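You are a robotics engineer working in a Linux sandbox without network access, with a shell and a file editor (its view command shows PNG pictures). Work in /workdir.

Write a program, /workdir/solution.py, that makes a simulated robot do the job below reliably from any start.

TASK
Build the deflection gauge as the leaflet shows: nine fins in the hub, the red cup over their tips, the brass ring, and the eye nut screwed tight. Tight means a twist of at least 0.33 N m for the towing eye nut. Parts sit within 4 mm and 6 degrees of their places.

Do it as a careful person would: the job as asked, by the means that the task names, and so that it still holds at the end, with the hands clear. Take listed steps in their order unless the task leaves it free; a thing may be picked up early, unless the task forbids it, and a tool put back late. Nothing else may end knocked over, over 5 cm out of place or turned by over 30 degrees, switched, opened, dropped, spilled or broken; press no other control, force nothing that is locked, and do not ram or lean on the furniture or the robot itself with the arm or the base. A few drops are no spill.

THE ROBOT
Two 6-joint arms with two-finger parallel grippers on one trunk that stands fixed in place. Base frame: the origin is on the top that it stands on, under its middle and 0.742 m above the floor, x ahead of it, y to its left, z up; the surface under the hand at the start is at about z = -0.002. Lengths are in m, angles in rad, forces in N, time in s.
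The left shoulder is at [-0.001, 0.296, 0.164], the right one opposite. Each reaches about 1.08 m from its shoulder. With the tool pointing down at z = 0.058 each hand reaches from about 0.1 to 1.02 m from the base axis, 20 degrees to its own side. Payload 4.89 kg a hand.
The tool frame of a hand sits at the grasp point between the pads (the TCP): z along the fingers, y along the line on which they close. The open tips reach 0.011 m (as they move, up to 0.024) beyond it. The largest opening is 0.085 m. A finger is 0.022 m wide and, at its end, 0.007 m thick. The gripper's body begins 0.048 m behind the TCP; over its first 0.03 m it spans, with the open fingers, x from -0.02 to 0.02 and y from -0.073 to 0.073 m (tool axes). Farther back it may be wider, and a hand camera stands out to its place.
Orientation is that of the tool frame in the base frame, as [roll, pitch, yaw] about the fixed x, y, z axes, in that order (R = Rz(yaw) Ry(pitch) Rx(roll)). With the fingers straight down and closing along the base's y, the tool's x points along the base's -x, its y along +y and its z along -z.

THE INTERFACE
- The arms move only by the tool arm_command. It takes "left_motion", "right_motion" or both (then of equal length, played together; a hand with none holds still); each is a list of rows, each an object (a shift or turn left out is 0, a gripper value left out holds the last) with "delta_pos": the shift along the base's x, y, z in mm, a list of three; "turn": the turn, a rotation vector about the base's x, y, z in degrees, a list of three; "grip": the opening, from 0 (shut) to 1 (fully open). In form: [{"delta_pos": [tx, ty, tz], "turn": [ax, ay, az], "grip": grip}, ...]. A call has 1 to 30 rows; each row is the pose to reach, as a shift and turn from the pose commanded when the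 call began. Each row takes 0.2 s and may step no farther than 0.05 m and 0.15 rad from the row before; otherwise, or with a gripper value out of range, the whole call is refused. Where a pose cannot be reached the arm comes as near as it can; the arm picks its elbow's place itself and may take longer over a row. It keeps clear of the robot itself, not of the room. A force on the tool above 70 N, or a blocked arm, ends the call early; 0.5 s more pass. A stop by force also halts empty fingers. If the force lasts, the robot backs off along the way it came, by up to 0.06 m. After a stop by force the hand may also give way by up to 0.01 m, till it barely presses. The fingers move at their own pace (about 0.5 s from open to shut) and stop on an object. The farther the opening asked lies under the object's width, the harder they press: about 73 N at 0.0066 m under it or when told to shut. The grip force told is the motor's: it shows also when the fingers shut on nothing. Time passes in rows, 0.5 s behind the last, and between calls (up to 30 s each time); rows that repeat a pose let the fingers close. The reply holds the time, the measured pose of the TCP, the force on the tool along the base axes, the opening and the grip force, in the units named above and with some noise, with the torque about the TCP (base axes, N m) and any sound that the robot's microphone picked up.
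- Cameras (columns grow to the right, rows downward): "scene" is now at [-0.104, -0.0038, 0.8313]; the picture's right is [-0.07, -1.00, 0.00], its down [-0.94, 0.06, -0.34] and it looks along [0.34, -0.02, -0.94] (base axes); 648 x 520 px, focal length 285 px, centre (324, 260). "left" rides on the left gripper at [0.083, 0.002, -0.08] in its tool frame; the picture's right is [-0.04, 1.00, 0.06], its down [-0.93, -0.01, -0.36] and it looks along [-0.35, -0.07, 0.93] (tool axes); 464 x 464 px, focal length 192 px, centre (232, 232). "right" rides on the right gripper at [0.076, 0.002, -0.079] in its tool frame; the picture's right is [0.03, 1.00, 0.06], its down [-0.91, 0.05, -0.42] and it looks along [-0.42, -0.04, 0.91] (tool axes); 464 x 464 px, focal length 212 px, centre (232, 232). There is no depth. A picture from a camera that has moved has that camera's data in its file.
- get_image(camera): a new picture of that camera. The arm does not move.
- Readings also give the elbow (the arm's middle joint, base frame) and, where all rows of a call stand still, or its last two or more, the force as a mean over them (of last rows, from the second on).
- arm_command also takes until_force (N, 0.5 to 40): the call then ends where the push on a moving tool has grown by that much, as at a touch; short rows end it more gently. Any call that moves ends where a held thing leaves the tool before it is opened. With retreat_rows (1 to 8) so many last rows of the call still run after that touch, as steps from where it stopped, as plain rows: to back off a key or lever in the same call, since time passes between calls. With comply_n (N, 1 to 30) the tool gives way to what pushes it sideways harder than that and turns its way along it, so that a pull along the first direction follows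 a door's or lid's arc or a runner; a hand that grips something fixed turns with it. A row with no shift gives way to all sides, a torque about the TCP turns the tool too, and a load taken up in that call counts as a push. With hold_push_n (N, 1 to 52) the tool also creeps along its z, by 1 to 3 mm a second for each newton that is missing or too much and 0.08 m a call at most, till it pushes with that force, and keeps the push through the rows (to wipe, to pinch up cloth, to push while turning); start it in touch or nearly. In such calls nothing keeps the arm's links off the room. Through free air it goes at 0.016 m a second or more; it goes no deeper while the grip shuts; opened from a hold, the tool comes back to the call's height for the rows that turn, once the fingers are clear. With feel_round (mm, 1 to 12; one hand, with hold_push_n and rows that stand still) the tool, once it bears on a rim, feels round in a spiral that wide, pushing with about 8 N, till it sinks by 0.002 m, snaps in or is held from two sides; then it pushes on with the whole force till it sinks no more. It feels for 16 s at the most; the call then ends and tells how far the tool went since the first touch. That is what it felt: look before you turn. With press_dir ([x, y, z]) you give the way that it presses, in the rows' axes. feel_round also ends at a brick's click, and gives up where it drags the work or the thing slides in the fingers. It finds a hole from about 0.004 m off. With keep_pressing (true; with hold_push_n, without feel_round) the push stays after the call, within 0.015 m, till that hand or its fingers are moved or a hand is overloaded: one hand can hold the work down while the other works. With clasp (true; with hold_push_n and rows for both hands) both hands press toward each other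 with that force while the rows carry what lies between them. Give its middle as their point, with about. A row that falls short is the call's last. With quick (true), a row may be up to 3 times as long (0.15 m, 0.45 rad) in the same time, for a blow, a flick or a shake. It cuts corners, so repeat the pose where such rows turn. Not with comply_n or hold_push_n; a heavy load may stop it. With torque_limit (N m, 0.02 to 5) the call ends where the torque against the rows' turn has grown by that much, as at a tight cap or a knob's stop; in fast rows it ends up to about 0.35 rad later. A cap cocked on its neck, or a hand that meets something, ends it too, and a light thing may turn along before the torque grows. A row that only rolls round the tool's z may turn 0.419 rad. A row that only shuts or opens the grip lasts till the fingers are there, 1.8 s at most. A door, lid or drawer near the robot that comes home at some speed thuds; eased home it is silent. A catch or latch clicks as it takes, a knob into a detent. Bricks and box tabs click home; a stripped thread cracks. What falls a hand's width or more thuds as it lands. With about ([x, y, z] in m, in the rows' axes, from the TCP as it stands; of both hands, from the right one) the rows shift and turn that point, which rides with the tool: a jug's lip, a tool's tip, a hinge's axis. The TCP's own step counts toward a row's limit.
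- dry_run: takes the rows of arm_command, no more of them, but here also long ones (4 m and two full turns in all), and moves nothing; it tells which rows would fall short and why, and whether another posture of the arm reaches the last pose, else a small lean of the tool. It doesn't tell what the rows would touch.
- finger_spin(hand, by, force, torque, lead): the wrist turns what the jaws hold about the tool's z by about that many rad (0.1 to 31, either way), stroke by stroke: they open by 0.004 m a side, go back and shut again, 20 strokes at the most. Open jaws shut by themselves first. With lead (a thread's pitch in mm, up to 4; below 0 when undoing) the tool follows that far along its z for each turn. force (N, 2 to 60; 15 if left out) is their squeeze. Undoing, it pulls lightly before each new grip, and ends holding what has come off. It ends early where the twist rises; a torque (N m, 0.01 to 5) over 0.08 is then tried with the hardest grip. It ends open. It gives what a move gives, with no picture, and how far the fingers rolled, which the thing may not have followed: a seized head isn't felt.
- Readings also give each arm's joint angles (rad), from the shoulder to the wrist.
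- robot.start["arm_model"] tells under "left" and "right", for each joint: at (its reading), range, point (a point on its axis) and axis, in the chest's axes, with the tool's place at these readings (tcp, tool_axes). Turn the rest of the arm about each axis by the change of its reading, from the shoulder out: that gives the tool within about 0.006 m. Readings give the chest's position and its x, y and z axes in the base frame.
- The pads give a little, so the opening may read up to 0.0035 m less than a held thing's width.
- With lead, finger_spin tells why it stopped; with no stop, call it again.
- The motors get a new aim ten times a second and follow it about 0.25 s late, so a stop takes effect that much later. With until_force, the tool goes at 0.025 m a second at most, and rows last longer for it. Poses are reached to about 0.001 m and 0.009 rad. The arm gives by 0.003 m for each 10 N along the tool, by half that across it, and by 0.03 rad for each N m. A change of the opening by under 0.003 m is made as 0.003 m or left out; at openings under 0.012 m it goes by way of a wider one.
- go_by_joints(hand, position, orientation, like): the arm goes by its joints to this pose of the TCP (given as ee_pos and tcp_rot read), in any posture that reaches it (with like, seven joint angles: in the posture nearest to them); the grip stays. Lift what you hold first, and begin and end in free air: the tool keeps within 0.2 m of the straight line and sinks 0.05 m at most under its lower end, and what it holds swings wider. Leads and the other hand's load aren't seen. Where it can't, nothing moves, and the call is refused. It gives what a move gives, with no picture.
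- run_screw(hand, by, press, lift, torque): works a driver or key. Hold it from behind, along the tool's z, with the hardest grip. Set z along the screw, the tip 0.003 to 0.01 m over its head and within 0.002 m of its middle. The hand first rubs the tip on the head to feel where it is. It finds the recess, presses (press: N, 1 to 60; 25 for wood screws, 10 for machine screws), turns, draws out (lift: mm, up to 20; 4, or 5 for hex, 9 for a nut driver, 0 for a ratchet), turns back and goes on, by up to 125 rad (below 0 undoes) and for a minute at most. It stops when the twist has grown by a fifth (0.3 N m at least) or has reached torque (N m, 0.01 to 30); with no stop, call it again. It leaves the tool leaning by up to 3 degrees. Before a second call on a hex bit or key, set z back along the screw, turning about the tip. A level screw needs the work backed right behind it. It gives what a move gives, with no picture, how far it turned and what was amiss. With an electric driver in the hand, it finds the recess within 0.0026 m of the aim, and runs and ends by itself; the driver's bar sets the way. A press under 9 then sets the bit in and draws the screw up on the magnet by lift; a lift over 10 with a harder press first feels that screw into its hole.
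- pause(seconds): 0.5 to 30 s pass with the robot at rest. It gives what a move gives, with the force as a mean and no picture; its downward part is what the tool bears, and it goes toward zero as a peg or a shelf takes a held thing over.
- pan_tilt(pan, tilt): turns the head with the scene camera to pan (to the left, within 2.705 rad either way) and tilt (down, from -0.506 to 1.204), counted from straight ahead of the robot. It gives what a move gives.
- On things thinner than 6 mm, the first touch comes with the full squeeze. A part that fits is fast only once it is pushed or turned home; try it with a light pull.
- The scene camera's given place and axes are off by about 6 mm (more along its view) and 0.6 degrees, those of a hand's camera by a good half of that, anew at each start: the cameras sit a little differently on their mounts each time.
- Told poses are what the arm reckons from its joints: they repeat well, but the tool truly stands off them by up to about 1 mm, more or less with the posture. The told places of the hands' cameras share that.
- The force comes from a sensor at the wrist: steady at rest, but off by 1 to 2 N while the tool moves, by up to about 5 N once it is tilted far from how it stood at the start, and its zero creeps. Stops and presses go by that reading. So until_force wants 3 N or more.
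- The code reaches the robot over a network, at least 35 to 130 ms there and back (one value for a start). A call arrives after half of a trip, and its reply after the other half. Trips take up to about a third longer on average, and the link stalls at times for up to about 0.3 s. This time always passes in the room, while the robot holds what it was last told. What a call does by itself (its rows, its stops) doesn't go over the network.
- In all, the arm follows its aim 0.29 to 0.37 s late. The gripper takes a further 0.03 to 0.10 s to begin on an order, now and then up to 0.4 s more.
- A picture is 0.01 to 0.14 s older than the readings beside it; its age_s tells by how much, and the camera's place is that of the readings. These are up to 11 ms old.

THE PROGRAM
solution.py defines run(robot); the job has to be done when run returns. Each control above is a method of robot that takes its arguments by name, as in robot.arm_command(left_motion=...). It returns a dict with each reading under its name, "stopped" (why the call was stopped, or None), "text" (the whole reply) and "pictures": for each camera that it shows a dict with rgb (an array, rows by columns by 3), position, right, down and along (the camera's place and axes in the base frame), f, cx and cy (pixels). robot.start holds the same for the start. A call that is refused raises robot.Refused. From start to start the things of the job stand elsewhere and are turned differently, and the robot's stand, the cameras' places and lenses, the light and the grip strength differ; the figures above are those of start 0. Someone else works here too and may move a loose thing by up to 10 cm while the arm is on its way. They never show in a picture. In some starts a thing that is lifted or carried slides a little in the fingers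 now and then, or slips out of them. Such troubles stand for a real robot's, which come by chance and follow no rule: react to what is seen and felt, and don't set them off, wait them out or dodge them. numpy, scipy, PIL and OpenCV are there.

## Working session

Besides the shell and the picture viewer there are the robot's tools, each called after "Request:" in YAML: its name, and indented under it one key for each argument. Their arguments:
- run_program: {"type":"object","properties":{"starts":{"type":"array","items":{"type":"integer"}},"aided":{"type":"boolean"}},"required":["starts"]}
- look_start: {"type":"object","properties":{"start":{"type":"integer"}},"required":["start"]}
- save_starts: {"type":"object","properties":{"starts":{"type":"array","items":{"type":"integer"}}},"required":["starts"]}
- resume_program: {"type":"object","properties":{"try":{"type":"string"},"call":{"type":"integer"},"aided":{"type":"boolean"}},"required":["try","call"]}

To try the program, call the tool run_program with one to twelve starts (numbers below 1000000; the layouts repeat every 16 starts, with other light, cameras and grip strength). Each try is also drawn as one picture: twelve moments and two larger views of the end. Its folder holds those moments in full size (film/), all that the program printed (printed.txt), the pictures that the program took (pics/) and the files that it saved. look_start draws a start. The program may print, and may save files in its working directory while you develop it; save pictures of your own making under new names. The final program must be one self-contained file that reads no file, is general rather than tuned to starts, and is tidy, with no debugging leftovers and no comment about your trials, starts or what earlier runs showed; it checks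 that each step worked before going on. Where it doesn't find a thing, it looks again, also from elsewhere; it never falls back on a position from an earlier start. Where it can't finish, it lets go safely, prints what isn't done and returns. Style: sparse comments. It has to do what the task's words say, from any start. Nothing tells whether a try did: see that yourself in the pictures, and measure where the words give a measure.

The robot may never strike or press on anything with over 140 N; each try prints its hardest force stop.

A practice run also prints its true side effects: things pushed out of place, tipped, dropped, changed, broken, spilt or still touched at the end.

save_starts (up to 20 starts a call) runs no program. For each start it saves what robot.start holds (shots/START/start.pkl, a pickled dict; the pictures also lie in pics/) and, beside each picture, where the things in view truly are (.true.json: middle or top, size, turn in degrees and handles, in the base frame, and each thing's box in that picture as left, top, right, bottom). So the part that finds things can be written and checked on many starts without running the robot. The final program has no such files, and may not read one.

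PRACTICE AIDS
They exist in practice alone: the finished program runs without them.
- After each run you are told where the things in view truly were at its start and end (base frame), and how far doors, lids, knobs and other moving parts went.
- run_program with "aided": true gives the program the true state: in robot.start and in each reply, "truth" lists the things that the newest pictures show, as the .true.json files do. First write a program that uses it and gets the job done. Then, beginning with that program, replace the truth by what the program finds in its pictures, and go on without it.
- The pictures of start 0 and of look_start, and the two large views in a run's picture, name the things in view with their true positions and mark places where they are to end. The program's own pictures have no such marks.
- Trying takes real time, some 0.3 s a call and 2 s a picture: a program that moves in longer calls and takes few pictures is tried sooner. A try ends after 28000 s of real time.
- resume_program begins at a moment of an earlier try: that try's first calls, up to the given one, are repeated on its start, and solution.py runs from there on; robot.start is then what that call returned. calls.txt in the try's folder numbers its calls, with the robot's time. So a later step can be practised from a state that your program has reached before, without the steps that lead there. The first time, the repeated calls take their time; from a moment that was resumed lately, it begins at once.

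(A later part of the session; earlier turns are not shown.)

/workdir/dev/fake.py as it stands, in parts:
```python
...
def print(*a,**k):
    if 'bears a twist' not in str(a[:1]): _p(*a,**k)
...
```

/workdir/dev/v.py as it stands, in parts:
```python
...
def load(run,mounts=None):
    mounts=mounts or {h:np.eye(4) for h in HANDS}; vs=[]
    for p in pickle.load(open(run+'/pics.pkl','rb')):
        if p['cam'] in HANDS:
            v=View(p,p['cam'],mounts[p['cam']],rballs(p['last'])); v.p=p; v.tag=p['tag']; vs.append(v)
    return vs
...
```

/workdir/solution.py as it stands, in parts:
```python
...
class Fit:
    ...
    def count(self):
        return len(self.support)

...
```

Request:
run_program:
  starts: [101,102,103,105,106,107,109,111,112,113,114,116]
  aided: false

```text
start 101: the program ran to its end; ended at 988 s after 447 calls; force stops 0; side effects: none; picture: runs/039_start101/film.png
truly, at the start (base frame, m): gauge hub and shaft middle [0.126, -0.01, 0.098], turned -4.0 degrees; gauge fin middle [0.234, 0.257, 0.081], turned -6.0 degrees; gauge fin middle [0.23, 0.216, 0.081], turned -6.0 degrees; gauge fin middle [0.226, 0.175, 0.081], turned -6.0 degrees; gauge fin middle [0.222, 0.134, 0.081], turned -6.0 degrees; gauge fin middle [0.218, 0.093, 0.081], turned -6.0 degrees; gauge fin middle [0.154, -0.078, 0.081], turned -19.0 degrees; gauge fin middle [0.141, -0.117, 0.081], turned -19.0 degrees; gauge fin middle [0.127, -0.156, 0.081], turned -19.0 degrees; gauge fin middle [0.121, -0.197, 0.081], turned -19.0 degrees; red fin cup middle [-0.01, 0.241, 0.012], turned -166.0 degrees; brass thrust ring middle [-0.03, -0.181, 0.003], turned 76.0 degrees; towing eye nut middle [0.216, -0.098, 0.008], turned 10.0 degrees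; leaflet middle [0.4, 0.074, 0.133], turned -86.0 degrees; duct tape middle [0.472, -0.435, 0.024], turned -68.0 degrees; lid middle [0.585, -0.829, 0.152], turned -71.0 degrees
truly, at the end (base frame, m): gauge hub and shaft middle [0.189, 0.032, 0.098], turned -9.0 degrees; gauge fin middle [0.211, -0.004, 0.081], turned -59.0 degrees; gauge fin middle [0.182, -0.009, 0.081], turned -100.0 degrees; gauge fin middle [0.157, 0.058, 0.081], turned 141.0 degrees; gauge fin middle [0.209, 0.069, 0.081], turned 64.0 degrees; gauge fin middle [0.229, 0.046, 0.081], turned 21.0 degrees; gauge fin middle [0.229, 0.018, 0.081], turned -19.0 degrees; gauge fin middle [0.182, 0.073, 0.081], turned 101.0 degrees; gauge fin middle [0.157, 0.005, 0.081], turned -140.0 degrees; gauge fin middle [0.148, 0.031, 0.081], turned -179.0 degrees; red fin cup middle [0.189, 0.032, 0.161], turned 167.0 degrees; brass thrust ring middle [0.189, 0.031, 0.18], turned -157.0 degrees; towing eye nut middle [0.189, 0.032, 0.214], turned 85.0 degrees; leaflet middle [0.4, 0.074, 0.133], turned -86.0 degrees; wooden fin holder middle [0.211, 0.177, 0.013], turned -96.0 degrees; wooden fin holder middle [0.118, -0.138, 0.013], turned -109.0 degrees
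Trouble: the red cup was missed by the fingers.
The eye nut bears a twist of 0.61 N m.
The gauge is built.

start 102: the program ran to its end; ended at 939 s after 445 calls; force stops 0; side effects: none; picture: runs/039_start102/film.png
truly, at the start (base frame, m): gauge hub and shaft middle [0.207, 0.122, 0.105], turned 71.0 degrees; gauge fin middle [0.21, 0.408, 0.087], turned 3.0 degrees; gauge fin middle [0.213, 0.363, 0.087], turned 3.0 degrees; gauge fin middle [0.215, 0.318, 0.087], turned 3.0 degrees; gauge fin middle [0.217, 0.273, 0.087], turned 3.0 degrees; gauge fin middle [0.22, 0.228, 0.087], turned 3.0 degrees; gauge fin middle [0.266, -0.071, 0.087], turned 15.0 degrees; gauge fin middle [0.277, -0.115, 0.087], turned 15.0 degrees; gauge fin middle [0.289, -0.158, 0.087], turned 15.0 degrees; gauge fin middle [0.3, -0.202, 0.087], turned 15.0 degrees; towing eye nut middle [0.118, -0.151, 0.006], turned -145.0 degrees; leaflet middle [0.45, 0.137, 0.119], turned -97.0 degrees; duct tape middle [0.571, -0.315, 0.018], turned -29.0 degrees; wooden fin holder middle [0.199, 0.317, 0.012], turned -87.0 degrees; wooden fin holder middle [0.267, -0.141, 0.012], turned -75.0 degrees; enamel mug middle [0.474, 0.616, 0.034], turned -13.0 degrees
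truly, at the end (base frame, m): gauge hub and shaft middle [0.209, 0.123, 0.105], turned 69.0 degrees; gauge fin middle [0.231, 0.082, 0.087], turned -60.0 degrees; gauge fin middle [0.173, 0.094, 0.087], turned -141.0 degrees; gauge fin middle [0.162, 0.124, 0.087], turned 179.0 degrees; gauge fin middle [0.174, 0.154, 0.087], turned 139.0 degrees; gauge fin middle [0.233, 0.163, 0.087], turned 59.0 degrees; gauge fin middle [0.202, 0.169, 0.087], turned 98.0 degrees; gauge fin middle [0.2, 0.078, 0.087], turned -101.0 degrees; gauge fin middle [0.252, 0.107, 0.087], turned -21.0 degrees; gauge fin middle [0.252, 0.139, 0.087], turned 19.0 degrees; red fin cup middle [0.208, 0.123, 0.175], turned 8.0 degrees; brass thrust ring middle [0.208, 0.124, 0.196], turned -43.0 degrees; towing eye nut middle [0.209, 0.123, 0.233], turned 106.0 degrees; leaflet middle [0.45, 0.137, 0.119], turned -97.0 degrees; wooden fin holder middle [0.267, -0.141, 0.012], turned -75.0 degrees; wooden fin holder middle [0.199, 0.317, 0.012], turned -87.0 degrees
The eye nut bears a twist of 0.60 N m.
The gauge is built.

start 103: the program ran to its end; ended at 1075 s after 494 calls; force stops 0; side effects: none; picture: runs/039_start103/film.png
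truly, at the start (base frame, m): gauge hub and shaft middle [0.091, 0.19, 0.103], turned 115.0 degrees; gauge fin middle [0.237, 0.521, 0.084], turned -14.0 degrees; gauge fin middle [0.226, 0.477, 0.084], turned -14.0 degrees; gauge fin middle [0.215, 0.433, 0.084], turned -14.0 degrees; gauge fin middle [0.205, 0.39, 0.084], turned -14.0 degrees; gauge fin middle [0.194, 0.346, 0.084], turned -14.0 degrees; gauge fin middle [0.154, 0.0, 0.084], turned -2.0 degrees; gauge fin middle [0.152, -0.044, 0.084], turned -2.0 degrees; gauge fin middle [0.15, -0.089, 0.084], turned -2.0 degrees; gauge fin middle [0.148, -0.134, 0.084], turned -2.0 degrees; red fin cup middle [0.037, 0.297, 0.01], turned 89.0 degrees; brass thrust ring middle [-0.004, -0.137, -0.001], turned -33.0 degrees; towing eye nut middle [0.294, -0.047, 0.004], turned 103.0 degrees; duct tape middle [0.552, -0.25, 0.017], turned -121.0 degrees; penetrating oil can middle [0.597, -0.666, 0.07], turned -70.0 degrees; wooden fin holder middle [0.2, 0.437, 0.011], turned -104.0 degrees
truly, at the end (base frame, m): gauge hub and shaft middle [0.15, 0.108, 0.103], turned 114.0 degrees; gauge fin middle [0.116, 0.076, 0.084], turned -136.0 degrees; gauge fin middle [0.176, 0.07, 0.084], turned -56.0 degrees; gauge fin middle [0.144, 0.062, 0.084], turned -97.0 degrees; gauge fin middle [0.104, 0.106, 0.084], turned -176.0 degrees; gauge fin middle [0.113, 0.136, 0.084], turned 143.0 degrees; gauge fin middle [0.194, 0.096, 0.084], turned -16.0 degrees; gauge fin middle [0.192, 0.127, 0.084], turned 25.0 degrees; gauge fin middle [0.171, 0.149, 0.084], turned 64.0 degrees; gauge fin middle [0.139, 0.153, 0.084], turned 103.0 degrees; red fin cup middle [0.15, 0.108, 0.172], turned -7.0 degrees; brass thrust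 ring middle [0.149, 0.108, 0.193], turned -34.0 degrees; towing eye nut middle [0.15, 0.108, 0.23], turned 37.0 degrees; wooden fin holder middle [0.135, -0.066, 0.011], turned -92.0 degrees; leaflet middle [0.433, 0.23, 0.123], turned -91.0 degrees
The eye nut bears a twist of 0.61 N m.
The gauge is built.

start 105: the program ran to its end; ended at 1015 s after 465 calls; force stops 0; side effects: none; picture: runs/039_start105/film.png
truly, at the start (base frame, m): gauge hub and shaft middle [0.113, 0.0, 0.096], turned 178.0 degrees; gauge fin middle [0.246, -0.368, 0.079], turned 178.0 degrees; gauge fin middle [0.247, -0.328, 0.079], turned 178.0 degrees; gauge fin middle [0.248, -0.288, 0.079], turned 178.0 degrees; gauge fin middle [0.249, -0.248, 0.079], turned 178.0 degrees; gauge fin middle [0.25, -0.207, 0.079], turned -179.0 degrees; gauge fin middle [0.198, 0.042, 0.079], turned -172.0 degrees; gauge fin middle [0.193, 0.082, 0.079], turned -172.0 degrees; gauge fin middle [0.187, 0.121, 0.079], turned -172.0 degrees; gauge fin middle [0.182, 0.161, 0.079], turned -172.0 degrees; red fin cup middle [0.011, 0.207, 0.012], turned 173.0 degrees; brass thrust ring middle [-0.022, -0.152, 0.003], turned 87.0 degrees; leaflet middle [0.481, -0.038, 0.132], turned -94.0 degrees; duct tape middle [0.581, -0.453, 0.023], turned -69.0 degrees; lid middle [0.625, -0.853, 0.15], turned -71.0 degrees; penetrating oil can middle [0.625, -0.853, 0.078], turned -71.0 degrees
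truly, at the end (base frame, m): gauge hub and shaft middle [0.177, -0.059, 0.096], turned 175.0 degrees; gauge fin middle [0.182, -0.017, 0.079], turned 85.0 degrees; gauge fin middle [0.206, -0.029, 0.079], turned 48.0 degrees; gauge fin middle [0.219, -0.055, 0.079], turned 6.0 degrees; gauge fin middle [0.159, -0.096, 0.079], turned -116.0 degrees; gauge fin middle [0.14, -0.075, 0.079], turned -156.0 degrees; gauge fin middle [0.156, -0.024, 0.079], turned 125.0 degrees; gauge fin middle [0.138, -0.047, 0.079], turned 165.0 degrees; gauge fin middle [0.188, -0.099, 0.079], turned -75.0 degrees; gauge fin middle [0.212, -0.081, 0.079], turned -35.0 degrees; red fin cup middle [0.178, -0.059, 0.158], turned 137.0 degrees; brass thrust ring middle [0.178, -0.059, 0.177], turned 50.0 degrees; towing eye nut middle [0.177, -0.059, 0.21], turned -160.0 degrees; leaflet middle [0.481, -0.038, 0.132], turned -94.0 degrees; wooden fin holder middle [0.204, 0.104, 0.013], turned 98.0 degrees
Trouble: the eye nut had to be slid into the open.
The eye nut bears a twist of 0.69 N m.
The gauge is built.

start 106: the program ran to its end; ended at 1073 s after 497 calls; force stops 0; side effects: none; picture: runs/039_start106/film.png
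truly, at the start (base frame, m): gauge hub and shaft middle [0.127, -0.008, 0.1], turned 59.0 degrees; gauge fin middle [0.277, 0.254, 0.082], turned -8.0 degrees; gauge fin middle [0.271, 0.211, 0.082], turned -8.0 degrees; gauge fin middle [0.265, 0.167, 0.082], turned -8.0 degrees; gauge fin middle [0.259, 0.124, 0.082], turned -8.0 degrees; gauge fin middle [0.254, 0.081, 0.082], turned -8.0 degrees; gauge fin middle [0.218, -0.172, 0.082], turned 1.0 degrees; gauge fin middle [0.219, -0.216, 0.082], turned 1.0 degrees; gauge fin middle [0.22, -0.259, 0.082], turned 1.0 degrees; gauge fin middle [0.221, -0.303, 0.082], turned 1.0 degrees; red fin cup middle [-0.018, 0.196, 0.01], turned -56.0 degrees; brass thrust ring middle [0.081, -0.233, -0.001], turned 16.0 degrees; towing eye nut middle [0.045, -0.104, 0.004], turned -74.0 degrees; leaflet middle [0.464, -0.061, 0.13], turned -95.0 degrees; wooden fin holder middle [0.204, -0.238, 0.011], turned -89.0 degrees; wooden fin holder middle [0.25, 0.17, 0.011], turned -98.0 degrees
truly, at the end (base frame, m): gauge hub and shaft middle [0.191, -0.009, 0.1], turned 56.0 degrees; gauge fin middle [0.236, -0.005, 0.082], turned 4.0 degrees; gauge fin middle [0.228, -0.035, 0.082], turned -35.0 degrees; gauge fin middle [0.148, 0.002, 0.082], turned 166.0 degrees; gauge fin middle [0.195, 0.036, 0.082], turned 85.0 degrees; gauge fin middle [0.222, 0.023, 0.082], turned 48.0 degrees; gauge fin middle [0.165, 0.027, 0.082], turned 126.0 degrees; gauge fin middle [0.173, -0.05, 0.082], turned -114.0 degrees; gauge fin middle [0.151, -0.029, 0.082], turned -154.0 degrees; gauge fin middle [0.203, -0.052, 0.082], turned -75.0 degrees; red fin cup middle [0.192, -0.009, 0.167], turned -99.0 degrees; brass thrust ring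 middle [0.192, -0.009, 0.188], turned 154.0 degrees; towing eye nut middle [0.191, -0.009, 0.224], turned -131.0 degrees; leaflet middle [0.464, -0.061, 0.13], turned -95.0 degrees; wooden fin holder middle [0.25, 0.17, 0.011], turned -98.0 degrees; wooden fin holder middle [0.204, -0.238, 0.011], turned -89.0 degrees
Trouble: the red cup was missed by the fingers.
The eye nut bears a twist of 0.65 N m.
The gauge is built.

start 107: the program ran to its end; ended at 958 s after 447 calls; force stops 0; side effects: none; picture: runs/039_start107/film.png
truly, at the start (base frame, m): 
truly, at the end (base frame, m): gauge hub and shaft middle [0.18, 0.041, 0.094], turned 60.0 degrees; gauge fin middle [0.195, 0.003, 0.077], turned -68.0 degrees; gauge fin middle [0.165, 0.002, 0.077], turned -111.0 degrees; gauge fin middle [0.145, 0.02, 0.077], turned -149.0 degrees; gauge fin middle [0.14, 0.048, 0.077], turned 170.0 degrees; gauge fin middle [0.154, 0.072, 0.077], turned 130.0 degrees; gauge fin middle [0.216, 0.02, 0.077], turned -30.0 degrees; gauge fin middle [0.221, 0.047, 0.077], turned 9.0 degrees; gauge fin middle [0.207, 0.072, 0.077], turned 50.0 degrees; gauge fin middle [0.181, 0.082, 0.077], turned 90.0 degrees; red fin cup middle [0.18, 0.04, 0.155], turned 74.0 degrees; brass thrust ring middle [0.18, 0.041, 0.174], turned 140.0 degrees; towing eye nut middle [0.18, 0.041, 0.207], turned 27.0 degrees; leaflet middle [0.456, 0.031, 0.14], turned -87.0 degrees; wooden fin holder middle [0.176, -0.166, 0.012], turned -91.0 degrees
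The eye nut bears a twist of 0.76 N m.
The gauge is built.

start 109: the program ran to its end; ended at 977 s after 472 calls; force stops 0; side effects: none; picture: runs/039_start109/film.png
truly, at the start (base frame, m): gauge hub and shaft middle [0.214, 0.124, 0.091], turned -102.0 degrees; gauge fin middle [0.335, -0.19, 0.075], turned -117.0 degrees; gauge fin middle [0.304, -0.165, 0.075], turned -117.0 degrees; gauge fin middle [0.269, -0.148, 0.075], turned -117.0 degrees; gauge fin middle [0.231, -0.138, 0.075], turned -117.0 degrees; gauge fin middle [0.199, -0.113, 0.075], turned -117.0 degrees; gauge fin middle [0.029, 0.085, 0.075], turned 166.0 degrees; gauge fin middle [0.038, 0.123, 0.075], turned 166.0 degrees; gauge fin middle [0.047, 0.161, 0.075], turned 166.0 degrees; gauge fin middle [0.056, 0.199, 0.075], turned 166.0 degrees; red fin cup middle [0.164, -0.035, 0.01], turned 22.0 degrees; brass thrust ring middle [0.179, 0.286, 0.001], turned 159.0 degrees; towing eye nut middle [0.319, 0.195, 0.005], turned 67.0 degrees
truly, at the end (base frame, m): gauge hub and shaft middle [0.201, 0.111, 0.091], turned -107.0 degrees; gauge fin middle [0.233, 0.087, 0.075], turned -34.0 degrees; gauge fin middle [0.164, 0.096, 0.075], turned -158.0 degrees; gauge fin middle [0.24, 0.113, 0.075], turned 3.0 degrees; gauge fin middle [0.182, 0.076, 0.075], turned -117.0 degrees; gauge fin middle [0.209, 0.072, 0.075], turned -77.0 degrees; gauge fin middle [0.206, 0.151, 0.075], turned 83.0 degrees; gauge fin middle [0.163, 0.123, 0.075], turned 162.0 degrees; gauge fin middle [0.231, 0.137, 0.075], turned 43.0 degrees; gauge fin middle [0.18, 0.145, 0.075], turned 121.0 degrees; red fin cup middle [0.201, 0.111, 0.151], turned 15.0 degrees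; brass thrust ring middle [0.201, 0.11, 0.169], turned 130.0 degrees; towing eye nut middle [0.201, 0.111, 0.202], turned -85.0 degrees; wooden fin holder middle [0.27, -0.134, 0.011], turned 153.0 degrees
Trouble: the fin is no longer where it was.
The eye nut bears a twist of 0.60 N m.
The gauge is built.

start 111: the program ran to its end; ended at 994 s after 470 calls; force stops 0; side effects: none; picture: runs/039_start111/film.png
truly, at the start (base frame, m): 
truly, at the end (base frame, m): gauge hub and shaft middle [0.178, 0.011, 0.091], turned 156.0 degrees; gauge fin middle [0.175, -0.028, 0.075], turned -95.0 degrees; gauge fin middle [0.201, -0.021, 0.075], turned -55.0 degrees; gauge fin middle [0.139, 0.008, 0.075], turned -174.0 degrees; gauge fin middle [0.145, 0.034, 0.075], turned 145.0 degrees; gauge fin middle [0.217, 0.001, 0.075], turned -15.0 degrees; gauge fin middle [0.214, 0.028, 0.075], turned 25.0 degrees; gauge fin middle [0.195, 0.047, 0.075], turned 67.0 degrees; gauge fin middle [0.168, 0.05, 0.075], turned 105.0 degrees; red fin cup middle [0.179, 0.011, 0.151], turned 142.0 degrees; brass thrust ring middle [0.179, 0.011, 0.169], turned -10.0 degrees; towing eye nut middle [0.178, 0.011, 0.201], turned 100.0 degrees; leaflet middle [0.44, -0.086, 0.133], turned -91.0 degrees; wooden fin holder middle [0.195, 0.298, 0.011], turned -92.0 degrees
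The eye nut bears a twist of 0.61 N m.
The gauge is built.

start 112: the program ran to its end; ended at 849 s after 383 calls; force stops 0; side effects: none; picture: runs/039_start112/film.png
truly, at the start (base frame, m): gauge hub and shaft middle [0.189, 0.033, 0.104], turned -23.0 degrees; gauge fin middle [0.247, 0.32, 0.086], turned 0.0 degrees; gauge fin middle [0.247, 0.277, 0.086], turned 0.0 degrees; gauge fin middle [0.247, 0.233, 0.086], turned 0.0 degrees; gauge fin middle [0.247, 0.19, 0.086], turned 3.0 degrees; gauge fin middle [0.247, 0.146, 0.086], turned 0.0 degrees; gauge fin middle [0.289, -0.121, 0.086], turned 5.0 degrees; gauge fin middle [0.293, -0.164, 0.086], turned 5.0 degrees; gauge fin middle [0.297, -0.208, 0.086], turned 5.0 degrees; gauge fin middle [0.301, -0.251, 0.086], turned 5.0 degrees; red fin cup middle [0.03, 0.274, 0.014], turned 112.0 degrees; towing eye nut middle [0.305, -0.371, 0.008], turned 132.0 degrees; leaflet middle [0.476, -0.035, 0.127], turned -85.0 degrees; duct tape middle [0.637, -0.437, 0.021], turned 59.0 degrees
truly, at the end (base frame, m): gauge hub and shaft middle [0.187, 0.035, 0.104], turned -26.0 degrees; gauge fin middle [0.222, 0.008, 0.086], turned -36.0 degrees; gauge fin middle [0.231, 0.037, 0.086], turned 4.0 degrees; gauge fin middle [0.197, -0.009, 0.086], turned -76.0 degrees; gauge fin middle [0.192, 0.078, 0.086], turned 84.0 degrees; gauge fin middle [0.219, 0.065, 0.086], turned 46.0 degrees; gauge fin middle [0.163, 0.072, 0.086], turned 124.0 degrees; gauge fin middle [0.145, 0.048, 0.086], turned 164.0 degrees; gauge fin middle [0.146, 0.018, 0.086], turned -156.0 degrees; gauge fin middle [0.167, -0.005, 0.086], turned -115.0 degrees; red fin cup middle [0.187, 0.034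, 0.172], turned 79.0 degrees; brass thrust ring middle [0.187, 0.034, 0.192], turned 50.0 degrees; towing eye nut middle [0.187, 0.035, 0.228], turned -40.0 degrees; wooden fin holder middle [0.232, 0.233, 0.015], turned -90.0 degrees; leaflet middle [0.476, -0.035, 0.127], turned -85.0 degrees
Trouble: the eye nut has shifted.
The eye nut bears a twist of 0.71 N m.
The gauge is built.

start 113: the program ran to its end; ended at 912 s after 425 calls; force stops 0; side effects: none; picture: runs/039_start113/film.png
truly, at the start (base frame, m): gauge hub and shaft middle [0.158, 0.007, 0.104], turned 157.0 degrees; gauge fin middle [0.19, 0.328, 0.086], turned 5.0 degrees; gauge fin middle [0.195, 0.283, 0.086], turned 5.0 degrees; gauge fin middle [0.199, 0.239, 0.086], turned 5.0 degrees; gauge fin middle [0.203, 0.195, 0.086], turned 5.0 degrees; gauge fin middle [0.176, -0.123, 0.086], turned 15.0 degrees; gauge fin middle [0.188, -0.166, 0.086], turned 15.0 degrees; gauge fin middle [0.199, -0.21, 0.086], turned 15.0 degrees; gauge fin middle [0.21, -0.253, 0.086], turned 15.0 degrees; red fin cup middle [0.03, 0.221, 0.012], turned -69.0 degrees; brass thrust ring middle [0.043, -0.23, 0.001], turned 119.0 degrees; towing eye nut middle [0.249, -0.312, 0.006], turned -153.0 degrees; duct tape middle [0.535, -0.386, 0.02], turned -65.0 degrees; leaflet middle [0.412, -0.036, 0.12], turned -87.0 degrees; wooden fin holder middle [0.178, -0.192, 0.013], turned -75.0 degrees
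truly, at the end (base frame, m): gauge hub and shaft middle [0.19, 0.013, 0.104], turned 156.0 degrees; gauge fin middle [0.185, -0.033, 0.086], turned -94.0 degrees; gauge fin middle [0.216, -0.025, 0.086], turned -54.0 degrees; gauge fin middle [0.158, -0.019, 0.086], turned -134.0 degrees; gauge fin middle [0.178, 0.056, 0.086], turned 106.0 degrees; gauge fin middle [0.209, 0.053, 0.086], turned 67.0 degrees; gauge fin middle [0.234, 0.0, 0.086], turned -14.0 degrees; gauge fin middle [0.231, 0.033, 0.086], turned 26.0 degrees; gauge fin middle [0.153, 0.039, 0.086], turned 146.0 degrees; gauge fin middle [0.145, 0.009, 0.086], turned -174.0 degrees; red fin cup middle [0.191, 0.013, 0.173], turned -98.0 degrees; brass thrust ring middle [0.191, 0.012, 0.194], turned 135.0 degrees; towing eye nut middle [0.19, 0.013, 0.231], turned -116.0 degrees; leaflet middle [0.412, -0.036, 0.12], turned -87.0 degrees; wooden fin holder middle [0.179, 0.282, 0.013], turned -85.0 degrees; wooden fin holder middle [0.178, -0.192, 0.013], turned -75.0 degrees
The eye nut bears a twist of 0.68 N m.
The gauge is built.

start 114: the program ran to its end; ended at 873 s after 412 calls; force stops 0; side effects: none; picture: runs/039_start114/film.png
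truly, at the start (base frame, m): gauge hub and shaft middle [0.193, 0.017, 0.097], turned -164.0 degrees; gauge fin middle [0.161, 0.319, 0.08], turned 1.0 degrees; gauge fin middle [0.171, 0.279, 0.08], turned 3.0 degrees; gauge fin middle [0.166, 0.237, 0.08], turned 3.0 degrees; gauge fin middle [0.168, 0.196, 0.08], turned 3.0 degrees; gauge fin middle [0.17, 0.155, 0.08], turned 3.0 degrees; gauge fin middle [0.28, -0.082, 0.08], turned -22.0 degrees; gauge fin middle [0.264, -0.12, 0.08], turned -22.0 degrees; gauge fin middle [0.248, -0.158, 0.08], turned -22.0 degrees; gauge fin middle [0.233, -0.196, 0.08], turned -22.0 degrees; red fin cup middle [0.038, 0.184, 0.012], turned 132.0 degrees; brass thrust ring middle [0.177, -0.247, 0.002], turned 150.0 degrees; towing eye nut middle [0.072, -0.204, 0.007], turned 5.0 degrees; leaflet middle [0.458, 0.05, 0.122], turned -71.0 degrees; duct tape middle [0.519, -0.526, 0.019], turned -109.0 degrees; wooden fin holder middle [0.243, -0.133, 0.013], turned -112.0 degrees
truly, at the end (base frame, m): gauge hub and shaft middle [0.191, 0.017, 0.097], turned -168.0 degrees; gauge fin middle [0.16, -0.011, 0.08], turned -138.0 degrees; gauge fin middle [0.149, 0.016, 0.08], turned -178.0 degrees; gauge fin middle [0.23, 0.032, 0.08], turned 21.0 degrees; gauge fin middle [0.23, 0.003, 0.08], turned -19.0 degrees; gauge fin middle [0.21, 0.054, 0.08], turned 65.0 degrees; gauge fin middle [0.183, 0.058, 0.08], turned 102.0 degrees; gauge fin middle [0.158, 0.043, 0.08], turned 142.0 degrees; gauge fin middle [0.185, -0.024, 0.08], turned -98.0 degrees; gauge fin middle [0.213, -0.019, 0.08], turned -58.0 degrees; red fin cup middle [0.191, 0.016, 0.16], turned 152.0 degrees; brass thrust ring middle [0.191, 0.017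, 0.18], turned 33.0 degrees; towing eye nut middle [0.191, 0.017, 0.214], turned -92.0 degrees; leaflet middle [0.458, 0.05, 0.122], turned -71.0 degrees; wooden fin holder middle [0.151, 0.237, 0.013], turned -87.0 degrees; wooden fin holder middle [0.243, -0.133, 0.013], turned -112.0 degrees
The eye nut bears a twist of 0.64 N m.
The gauge is built.

start 116: the program ran to its end; ended at 1071 s after 492 calls; force stops 0; side effects: none; picture: runs/039_start116/film.png
truly, at the start (base frame, m): gauge hub and shaft middle [0.13, 0.126, 0.088], turned 2.0 degrees; gauge fin middle [0.183, -0.15, 0.072], turned -140.0 degrees; gauge fin middle [0.158, -0.12, 0.072], turned -140.0 degrees; gauge fin middle [0.133, -0.091, 0.072], turned -140.0 degrees; gauge fin middle [0.107, -0.061, 0.072], turned -140.0 degrees; gauge fin middle [0.082, -0.032, 0.072], turned -140.0 degrees; gauge fin middle [0.202, 0.248, 0.072], turned 177.0 degrees; gauge fin middle [0.205, 0.286, 0.072], turned 177.0 degrees; gauge fin middle [0.207, 0.325, 0.072], turned 177.0 degrees; gauge fin middle [0.209, 0.364, 0.072], turned 177.0 degrees; red fin cup middle [0.092, 0.293, 0.007], turned -133.0 degrees; brass thrust ring middle [0.268, -0.088, -0.002], turned 0.0 degrees; towing eye nut middle [0.062, -0.242, 0.003], turned -142.0 degrees; leaflet middle [0.458, 0.065, 0.134], turned -96.0 degrees; wooden fin holder middle [0.22, 0.305, 0.008], turned 87.0 degrees; wooden fin holder middle [0.143, -0.082, 0.008], turned 130.0 degrees
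truly, at the end (base frame, m): gauge hub and shaft middle [0.13, 0.127, 0.088], turned -1.0 degrees; gauge fin middle [0.132, 0.087, 0.072], turned -91.0 degrees; gauge fin middle [0.104, 0.097, 0.072], turned -132.0 degrees; gauge fin middle [0.091, 0.121, 0.072], turned -172.0 degrees; gauge fin middle [0.169, 0.12, 0.072], turned -12.0 degrees; gauge fin middle [0.144, 0.164, 0.072], turned 69.0 degrees; gauge fin middle [0.117, 0.165, 0.072], turned 108.0 degrees; gauge fin middle [0.097, 0.148, 0.072], turned 147.0 degrees; gauge fin middle [0.156, 0.097, 0.072], turned -51.0 degrees; gauge fin middle [0.164, 0.147, 0.072], turned 32.0 degrees; red fin cup middle [0.13, 0.127, 0.147], turned -79.0 degrees; brass thrust ring middle [0.13, 0.127, 0.166], turned 34.0 degrees; towing eye nut middle [0.13, 0.127, 0.198], turned -142.0 degrees; leaflet middle [0.458, 0.065, 0.134], turned -96.0 degrees; wooden fin holder middle [0.22, 0.305, 0.008], turned 87.0 degrees; wooden fin holder middle [0.143, -0.081, 0.008], turned 131.0 degrees
Trouble: the fin slipped out of the fingers.
The eye nut bears a twist of 0.74 N m.
The gauge is built.
```

```bash
cd /workdir && ls runs/039_start111/pics | tail -6 && python - <<'E'
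import cv2,glob,numpy as np
P=sorted(glob.glob('runs/039_start111/pics/*.png'))
ims=[cv2.resize(cv2.imread(p)[60:400,62:402],None,fx=2,fy=2,interpolation=cv2.INTER_CUBIC) for p in P[-2:]]
row2=[cv2.resize(cv2.imread(p)[80:340,102:362],(340,340),interpolation=cv2.INTER_CUBIC) for p in P[-15:-7]]
cv2.imwrite('dev/a.png',np.vstack([np.hstack(ims),np.hstack(row2[:4]),np.hstack(row2[4:])]))
E
head -5 runs/039_start101/calls.txt | cut -c1-300; for s in 101 106; do echo == $s; grep -n -i "stop\|slip\|thud\|left the" runs/039_start$s/calls.txt | cut -c1-220 | head -24; done
```

```text
423_left.json
423_left.png
514_right.json
514_right.png
519_right.json
519_right.png
1 1.1 s arm_command
2 2.6 s arm_command
3 5.9 s arm_command
4 8.0 s arm_command
5 13.1 s arm_command
== 101
== 106
```

View /workdir/dev/a.png

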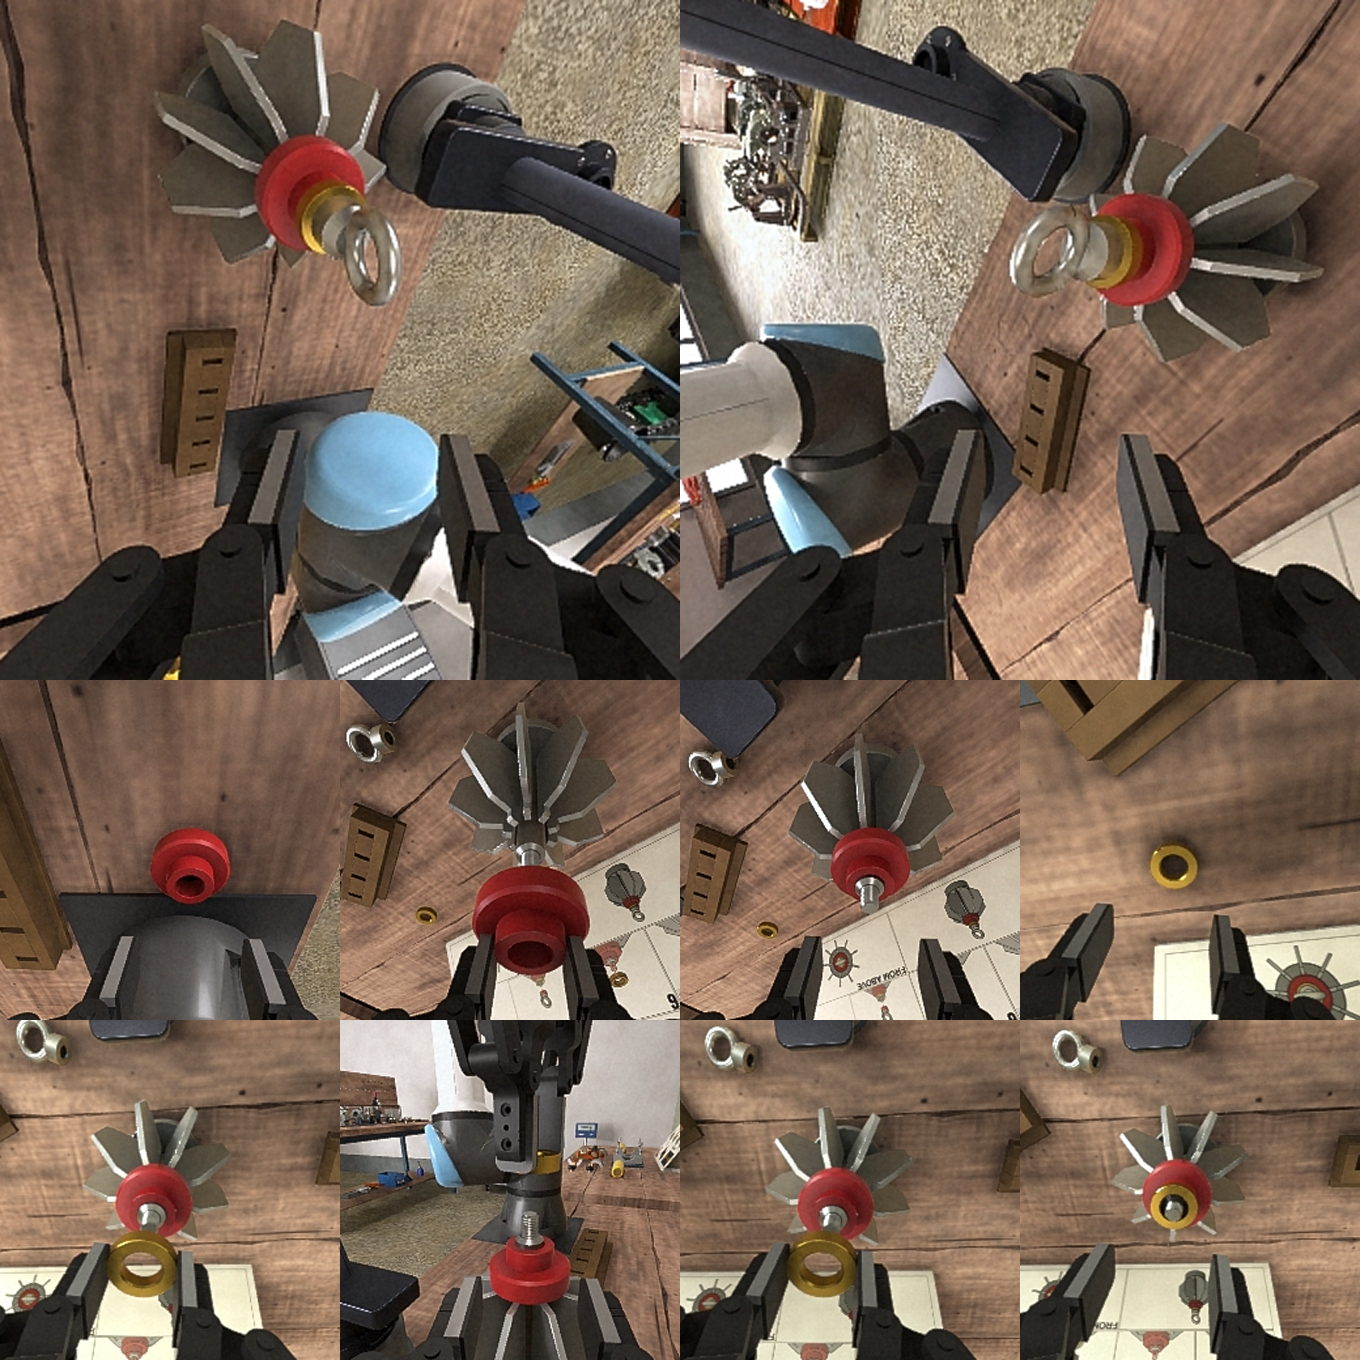

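```bash
cd /workdir && python - <<'E'
import cv2,glob,numpy as np,json
P=sorted(glob.glob('runs/039_start111/pics/*.png'))
big=cv2.resize(cv2.imread(P[-8])[130:280,147:297],(600,600),interpolation=cv2.INTER_CUBIC)
rows=[]
for s,c in ((101,(-0.01,0.241,0.012)),(106,(-0.018,0.196,0.01))):
    Q=sorted(glob.glob('runs/039_start%d/pics/*.png'%s)); d=[]
    for p in Q:
        J=json.load(open(p[:-3]+'json')); pos=np.array(J.get('position',J.get('pos')))
        d.append(np.linalg.norm(pos-c))
    k=[i for i,x in enumerate(d) if x<0.21 and i>30][0]
    print(s,[(q.split('/')[-1],round(x,2)) for q,x in zip(Q[k:k+9],d[k:k+9])])
    rows.append(np.hstack([cv2.resize(cv2.imread(Q[i]),(300,300),interpolation=cv2.INTER_AREA) for i in (k,k+1,k+4,k+6)]))
cv2.imwrite('dev/a.png',np.hstack([big,np.vstack(rows)]))
E
```

```text
101 [('282_right.png', np.float64(0.2)), ('290_right.png', np.float64(0.28)), ('295_right.png', np.float64(0.28)), ('300_right.png', np.float64(0.28)), ('303_right.png', np.float64(0.18)), ('307_right.png', np.float64(0.24)), ('311_right.png', np.float64(0.25)), ('319_right.png', np.float64(0.51)), ('324_right.png', np.float64(0.5))]
106 [('352_right.png', np.float64(0.2)), ('362_right.png', np.float64(0.28)), ('366_right.png', np.float64(0.27)), ('369_right.png', np.float64(0.28)), ('373_right.png', np.float64(0.19)), ('376_right.png', np.float64(0.16)), ('379_right.png', np.float64(0.19)), ('387_right.png', np.float64(0.48)), ('393_right.png', np.float64(0.47))]
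```

View /workdir/dev/a.png

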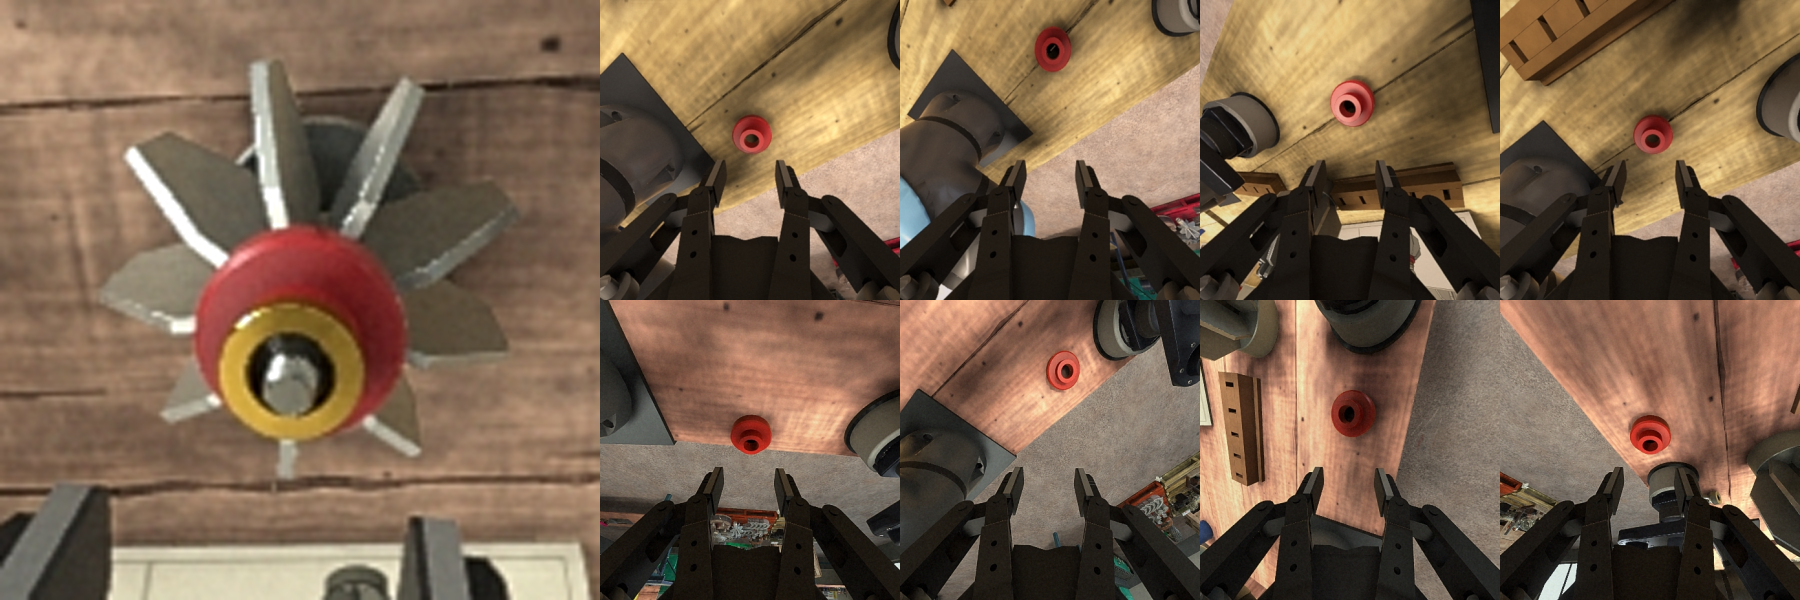

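```bash
cd /workdir && cat dev/src_039/?_*.py | cmp - solution.py && echo "same as tested"; grep -n "^import\|^from\|open(\|pickle\|truth\|imwrite\|print(" solution.py; echo; grep -n "#" solution.py | cut -c1-150 | sed 's/ \+/ /g'; python - <<'E'
import ast,re,collections,cv2,glob,numpy as np
s=open('solution.py').read(); t=ast.parse(s); n=collections.Counter(re.findall(r'[A-Za-z_]\w*',s))
names={x.name for x in ast.walk(t) if isinstance(x,(ast.FunctionDef,ast.ClassDef))}|{y.id for x in t.body if isinstance(x,ast.Assign) for y in ast.walk(x.targets[0]) if isinstance(y,ast.Name)}
print('unused:',[k for k in names if n[k]<2], 'lines',s.count('\n'))
ims=[]
for r in sorted(glob.glob('runs/039_*')):
    im=cv2.resize(cv2.imread(sorted(glob.glob(r+'/pics/*.png'))[-1])[50:310,102:362],(330,330),interpolation=cv2.INTER_CUBIC)
    cv2.putText(im,r[-3:],(5,22),0,0.7,(255,255,255),2); ims.append(im)
cv2.imwrite('dev/a.png',np.vstack([np.hstack(ims[i:i+4]) for i in (0,4,8)]))
E
```

```text
same as tested
2:import collections
3:import functools
4:import itertools
5:import operator
7:import cv2
8:import numpy as np
9:from scipy import optimize
10:from scipy.spatial.transform import Rotation
1948:            self.bring_into_open(part)
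1951:    def bring_into_open(self, part):
1952:        for shift in self.ways_into_open(part):
1960:    def ways_into_open(self, part):
2155:                print(f"The eye nut bears a twist of {twist:.2f} N m.")
2235:                print(f"Trouble: {mishap}.")
2256:        print(f"Not done: {', '.join(undone)}." if undone else "The gauge is built.")

18:# ---------------------------------------------------------------- poses
96:# ---------------------------------------------------------------- the arms
98:SHOULDER = np.array([0.06, -0.42, 0.164]) # the left arm mirrors the right one
152:# ---------------------------------------------------------------- clearance and paths
277: outer[:, UPPER_BALLS:FOREARM_BALLS + 2, :k] -= 0.016 # the forearm is bulkier than it looks
287: room[:, ::len(self.room)] *= 5 # the bench, which is the room's first solid, may come closest
376:# ---------------------------------------------------------------- the parts' shapes
494:# ---------------------------------------------------------------- pictures
661:# ---------------------------------------------------------------- where the cameras really sit
711:# ---------------------------------------------------------------- fitting shapes to edges
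806:# ---------------------------------------------------------------- finding things
1033:# ---------------------------------------------------------------- the things and how they can be held
1072: spans = () # where it can be pinched as it lies: middle, angle to its z axis and width
1281: for _, fit in found[-6:] * thing.small: # it may lean on something
1287:# ---------------------------------------------------------------- moving the arms
1290:BERTH = 0.02 # arms that pass each other more closely are steered aside by the robot
1291:GIVE = np.array([0.15, 0.15, 0.3]) * MM # for each newton on a tool that points down
1361: if robot and other.load is self.cell.nut and other.load in self.cell.seated(): # that hand will turn
1416: if self.load: # a load may slide down on the way
1511:# ---------------------------------------------------------------- what is where
1754: if thing is self.hub: # the fins have play, so only the hub's own edges tell its exact place
1766:# ---------------------------------------------------------------- the job
1889: if not grasps: # it will have to be handed back
1931: for upright, seating in itertools.product((False, True), (True, False)): # what has fallen over goes first
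1936: # parts near the hub go first, and so do fins whose grip leaves no room for their neighbours there
2143: # the other hand keeps the gauge from turning with the nut, or else the friction on the bench has to
unused: ['__add__'] lines 2256
```

View /workdir/dev/a.png

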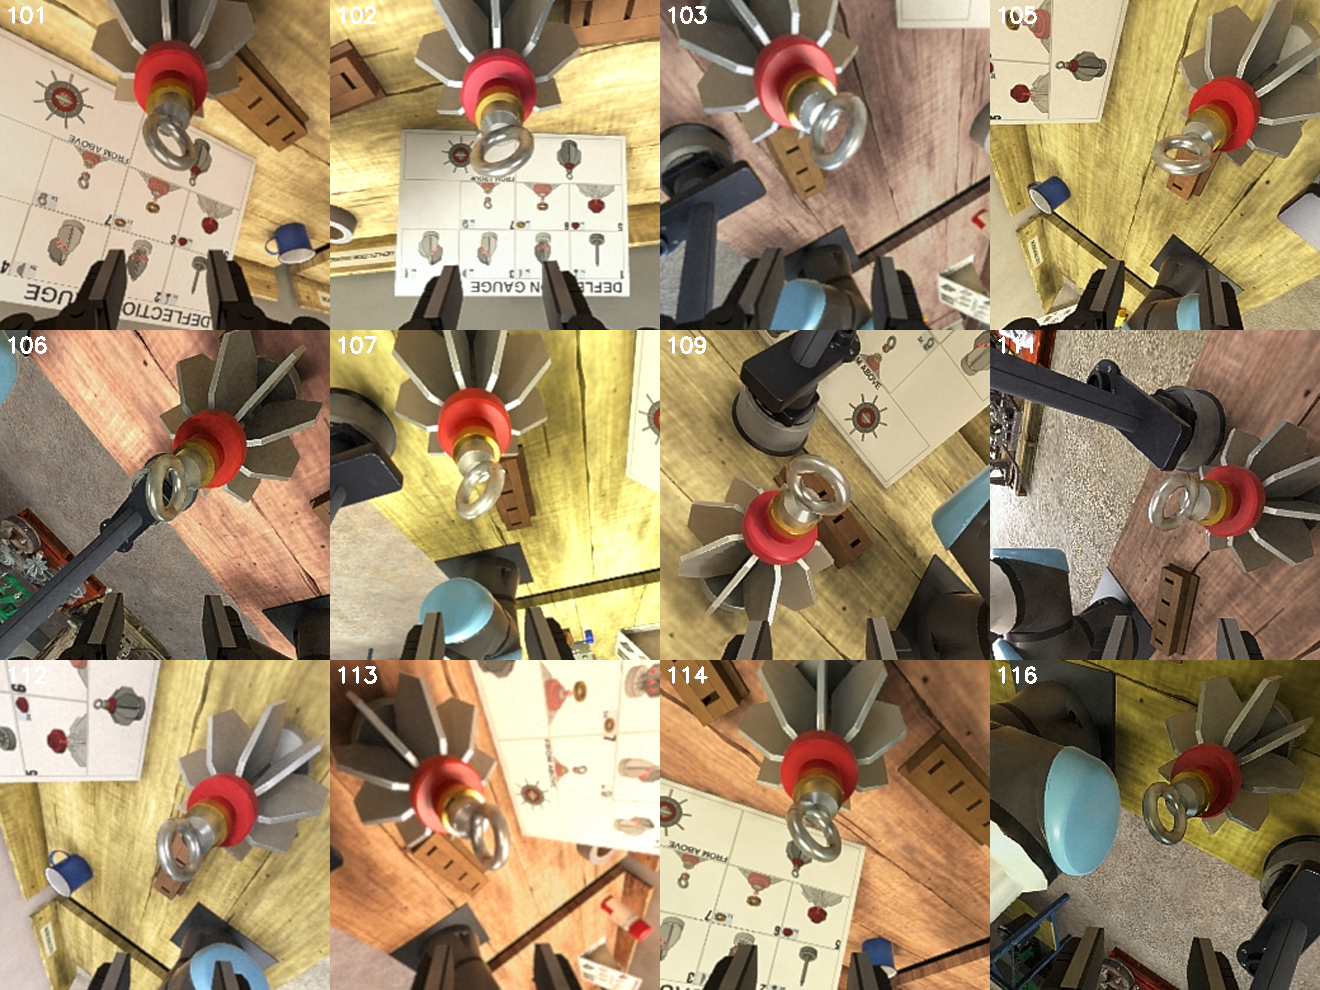

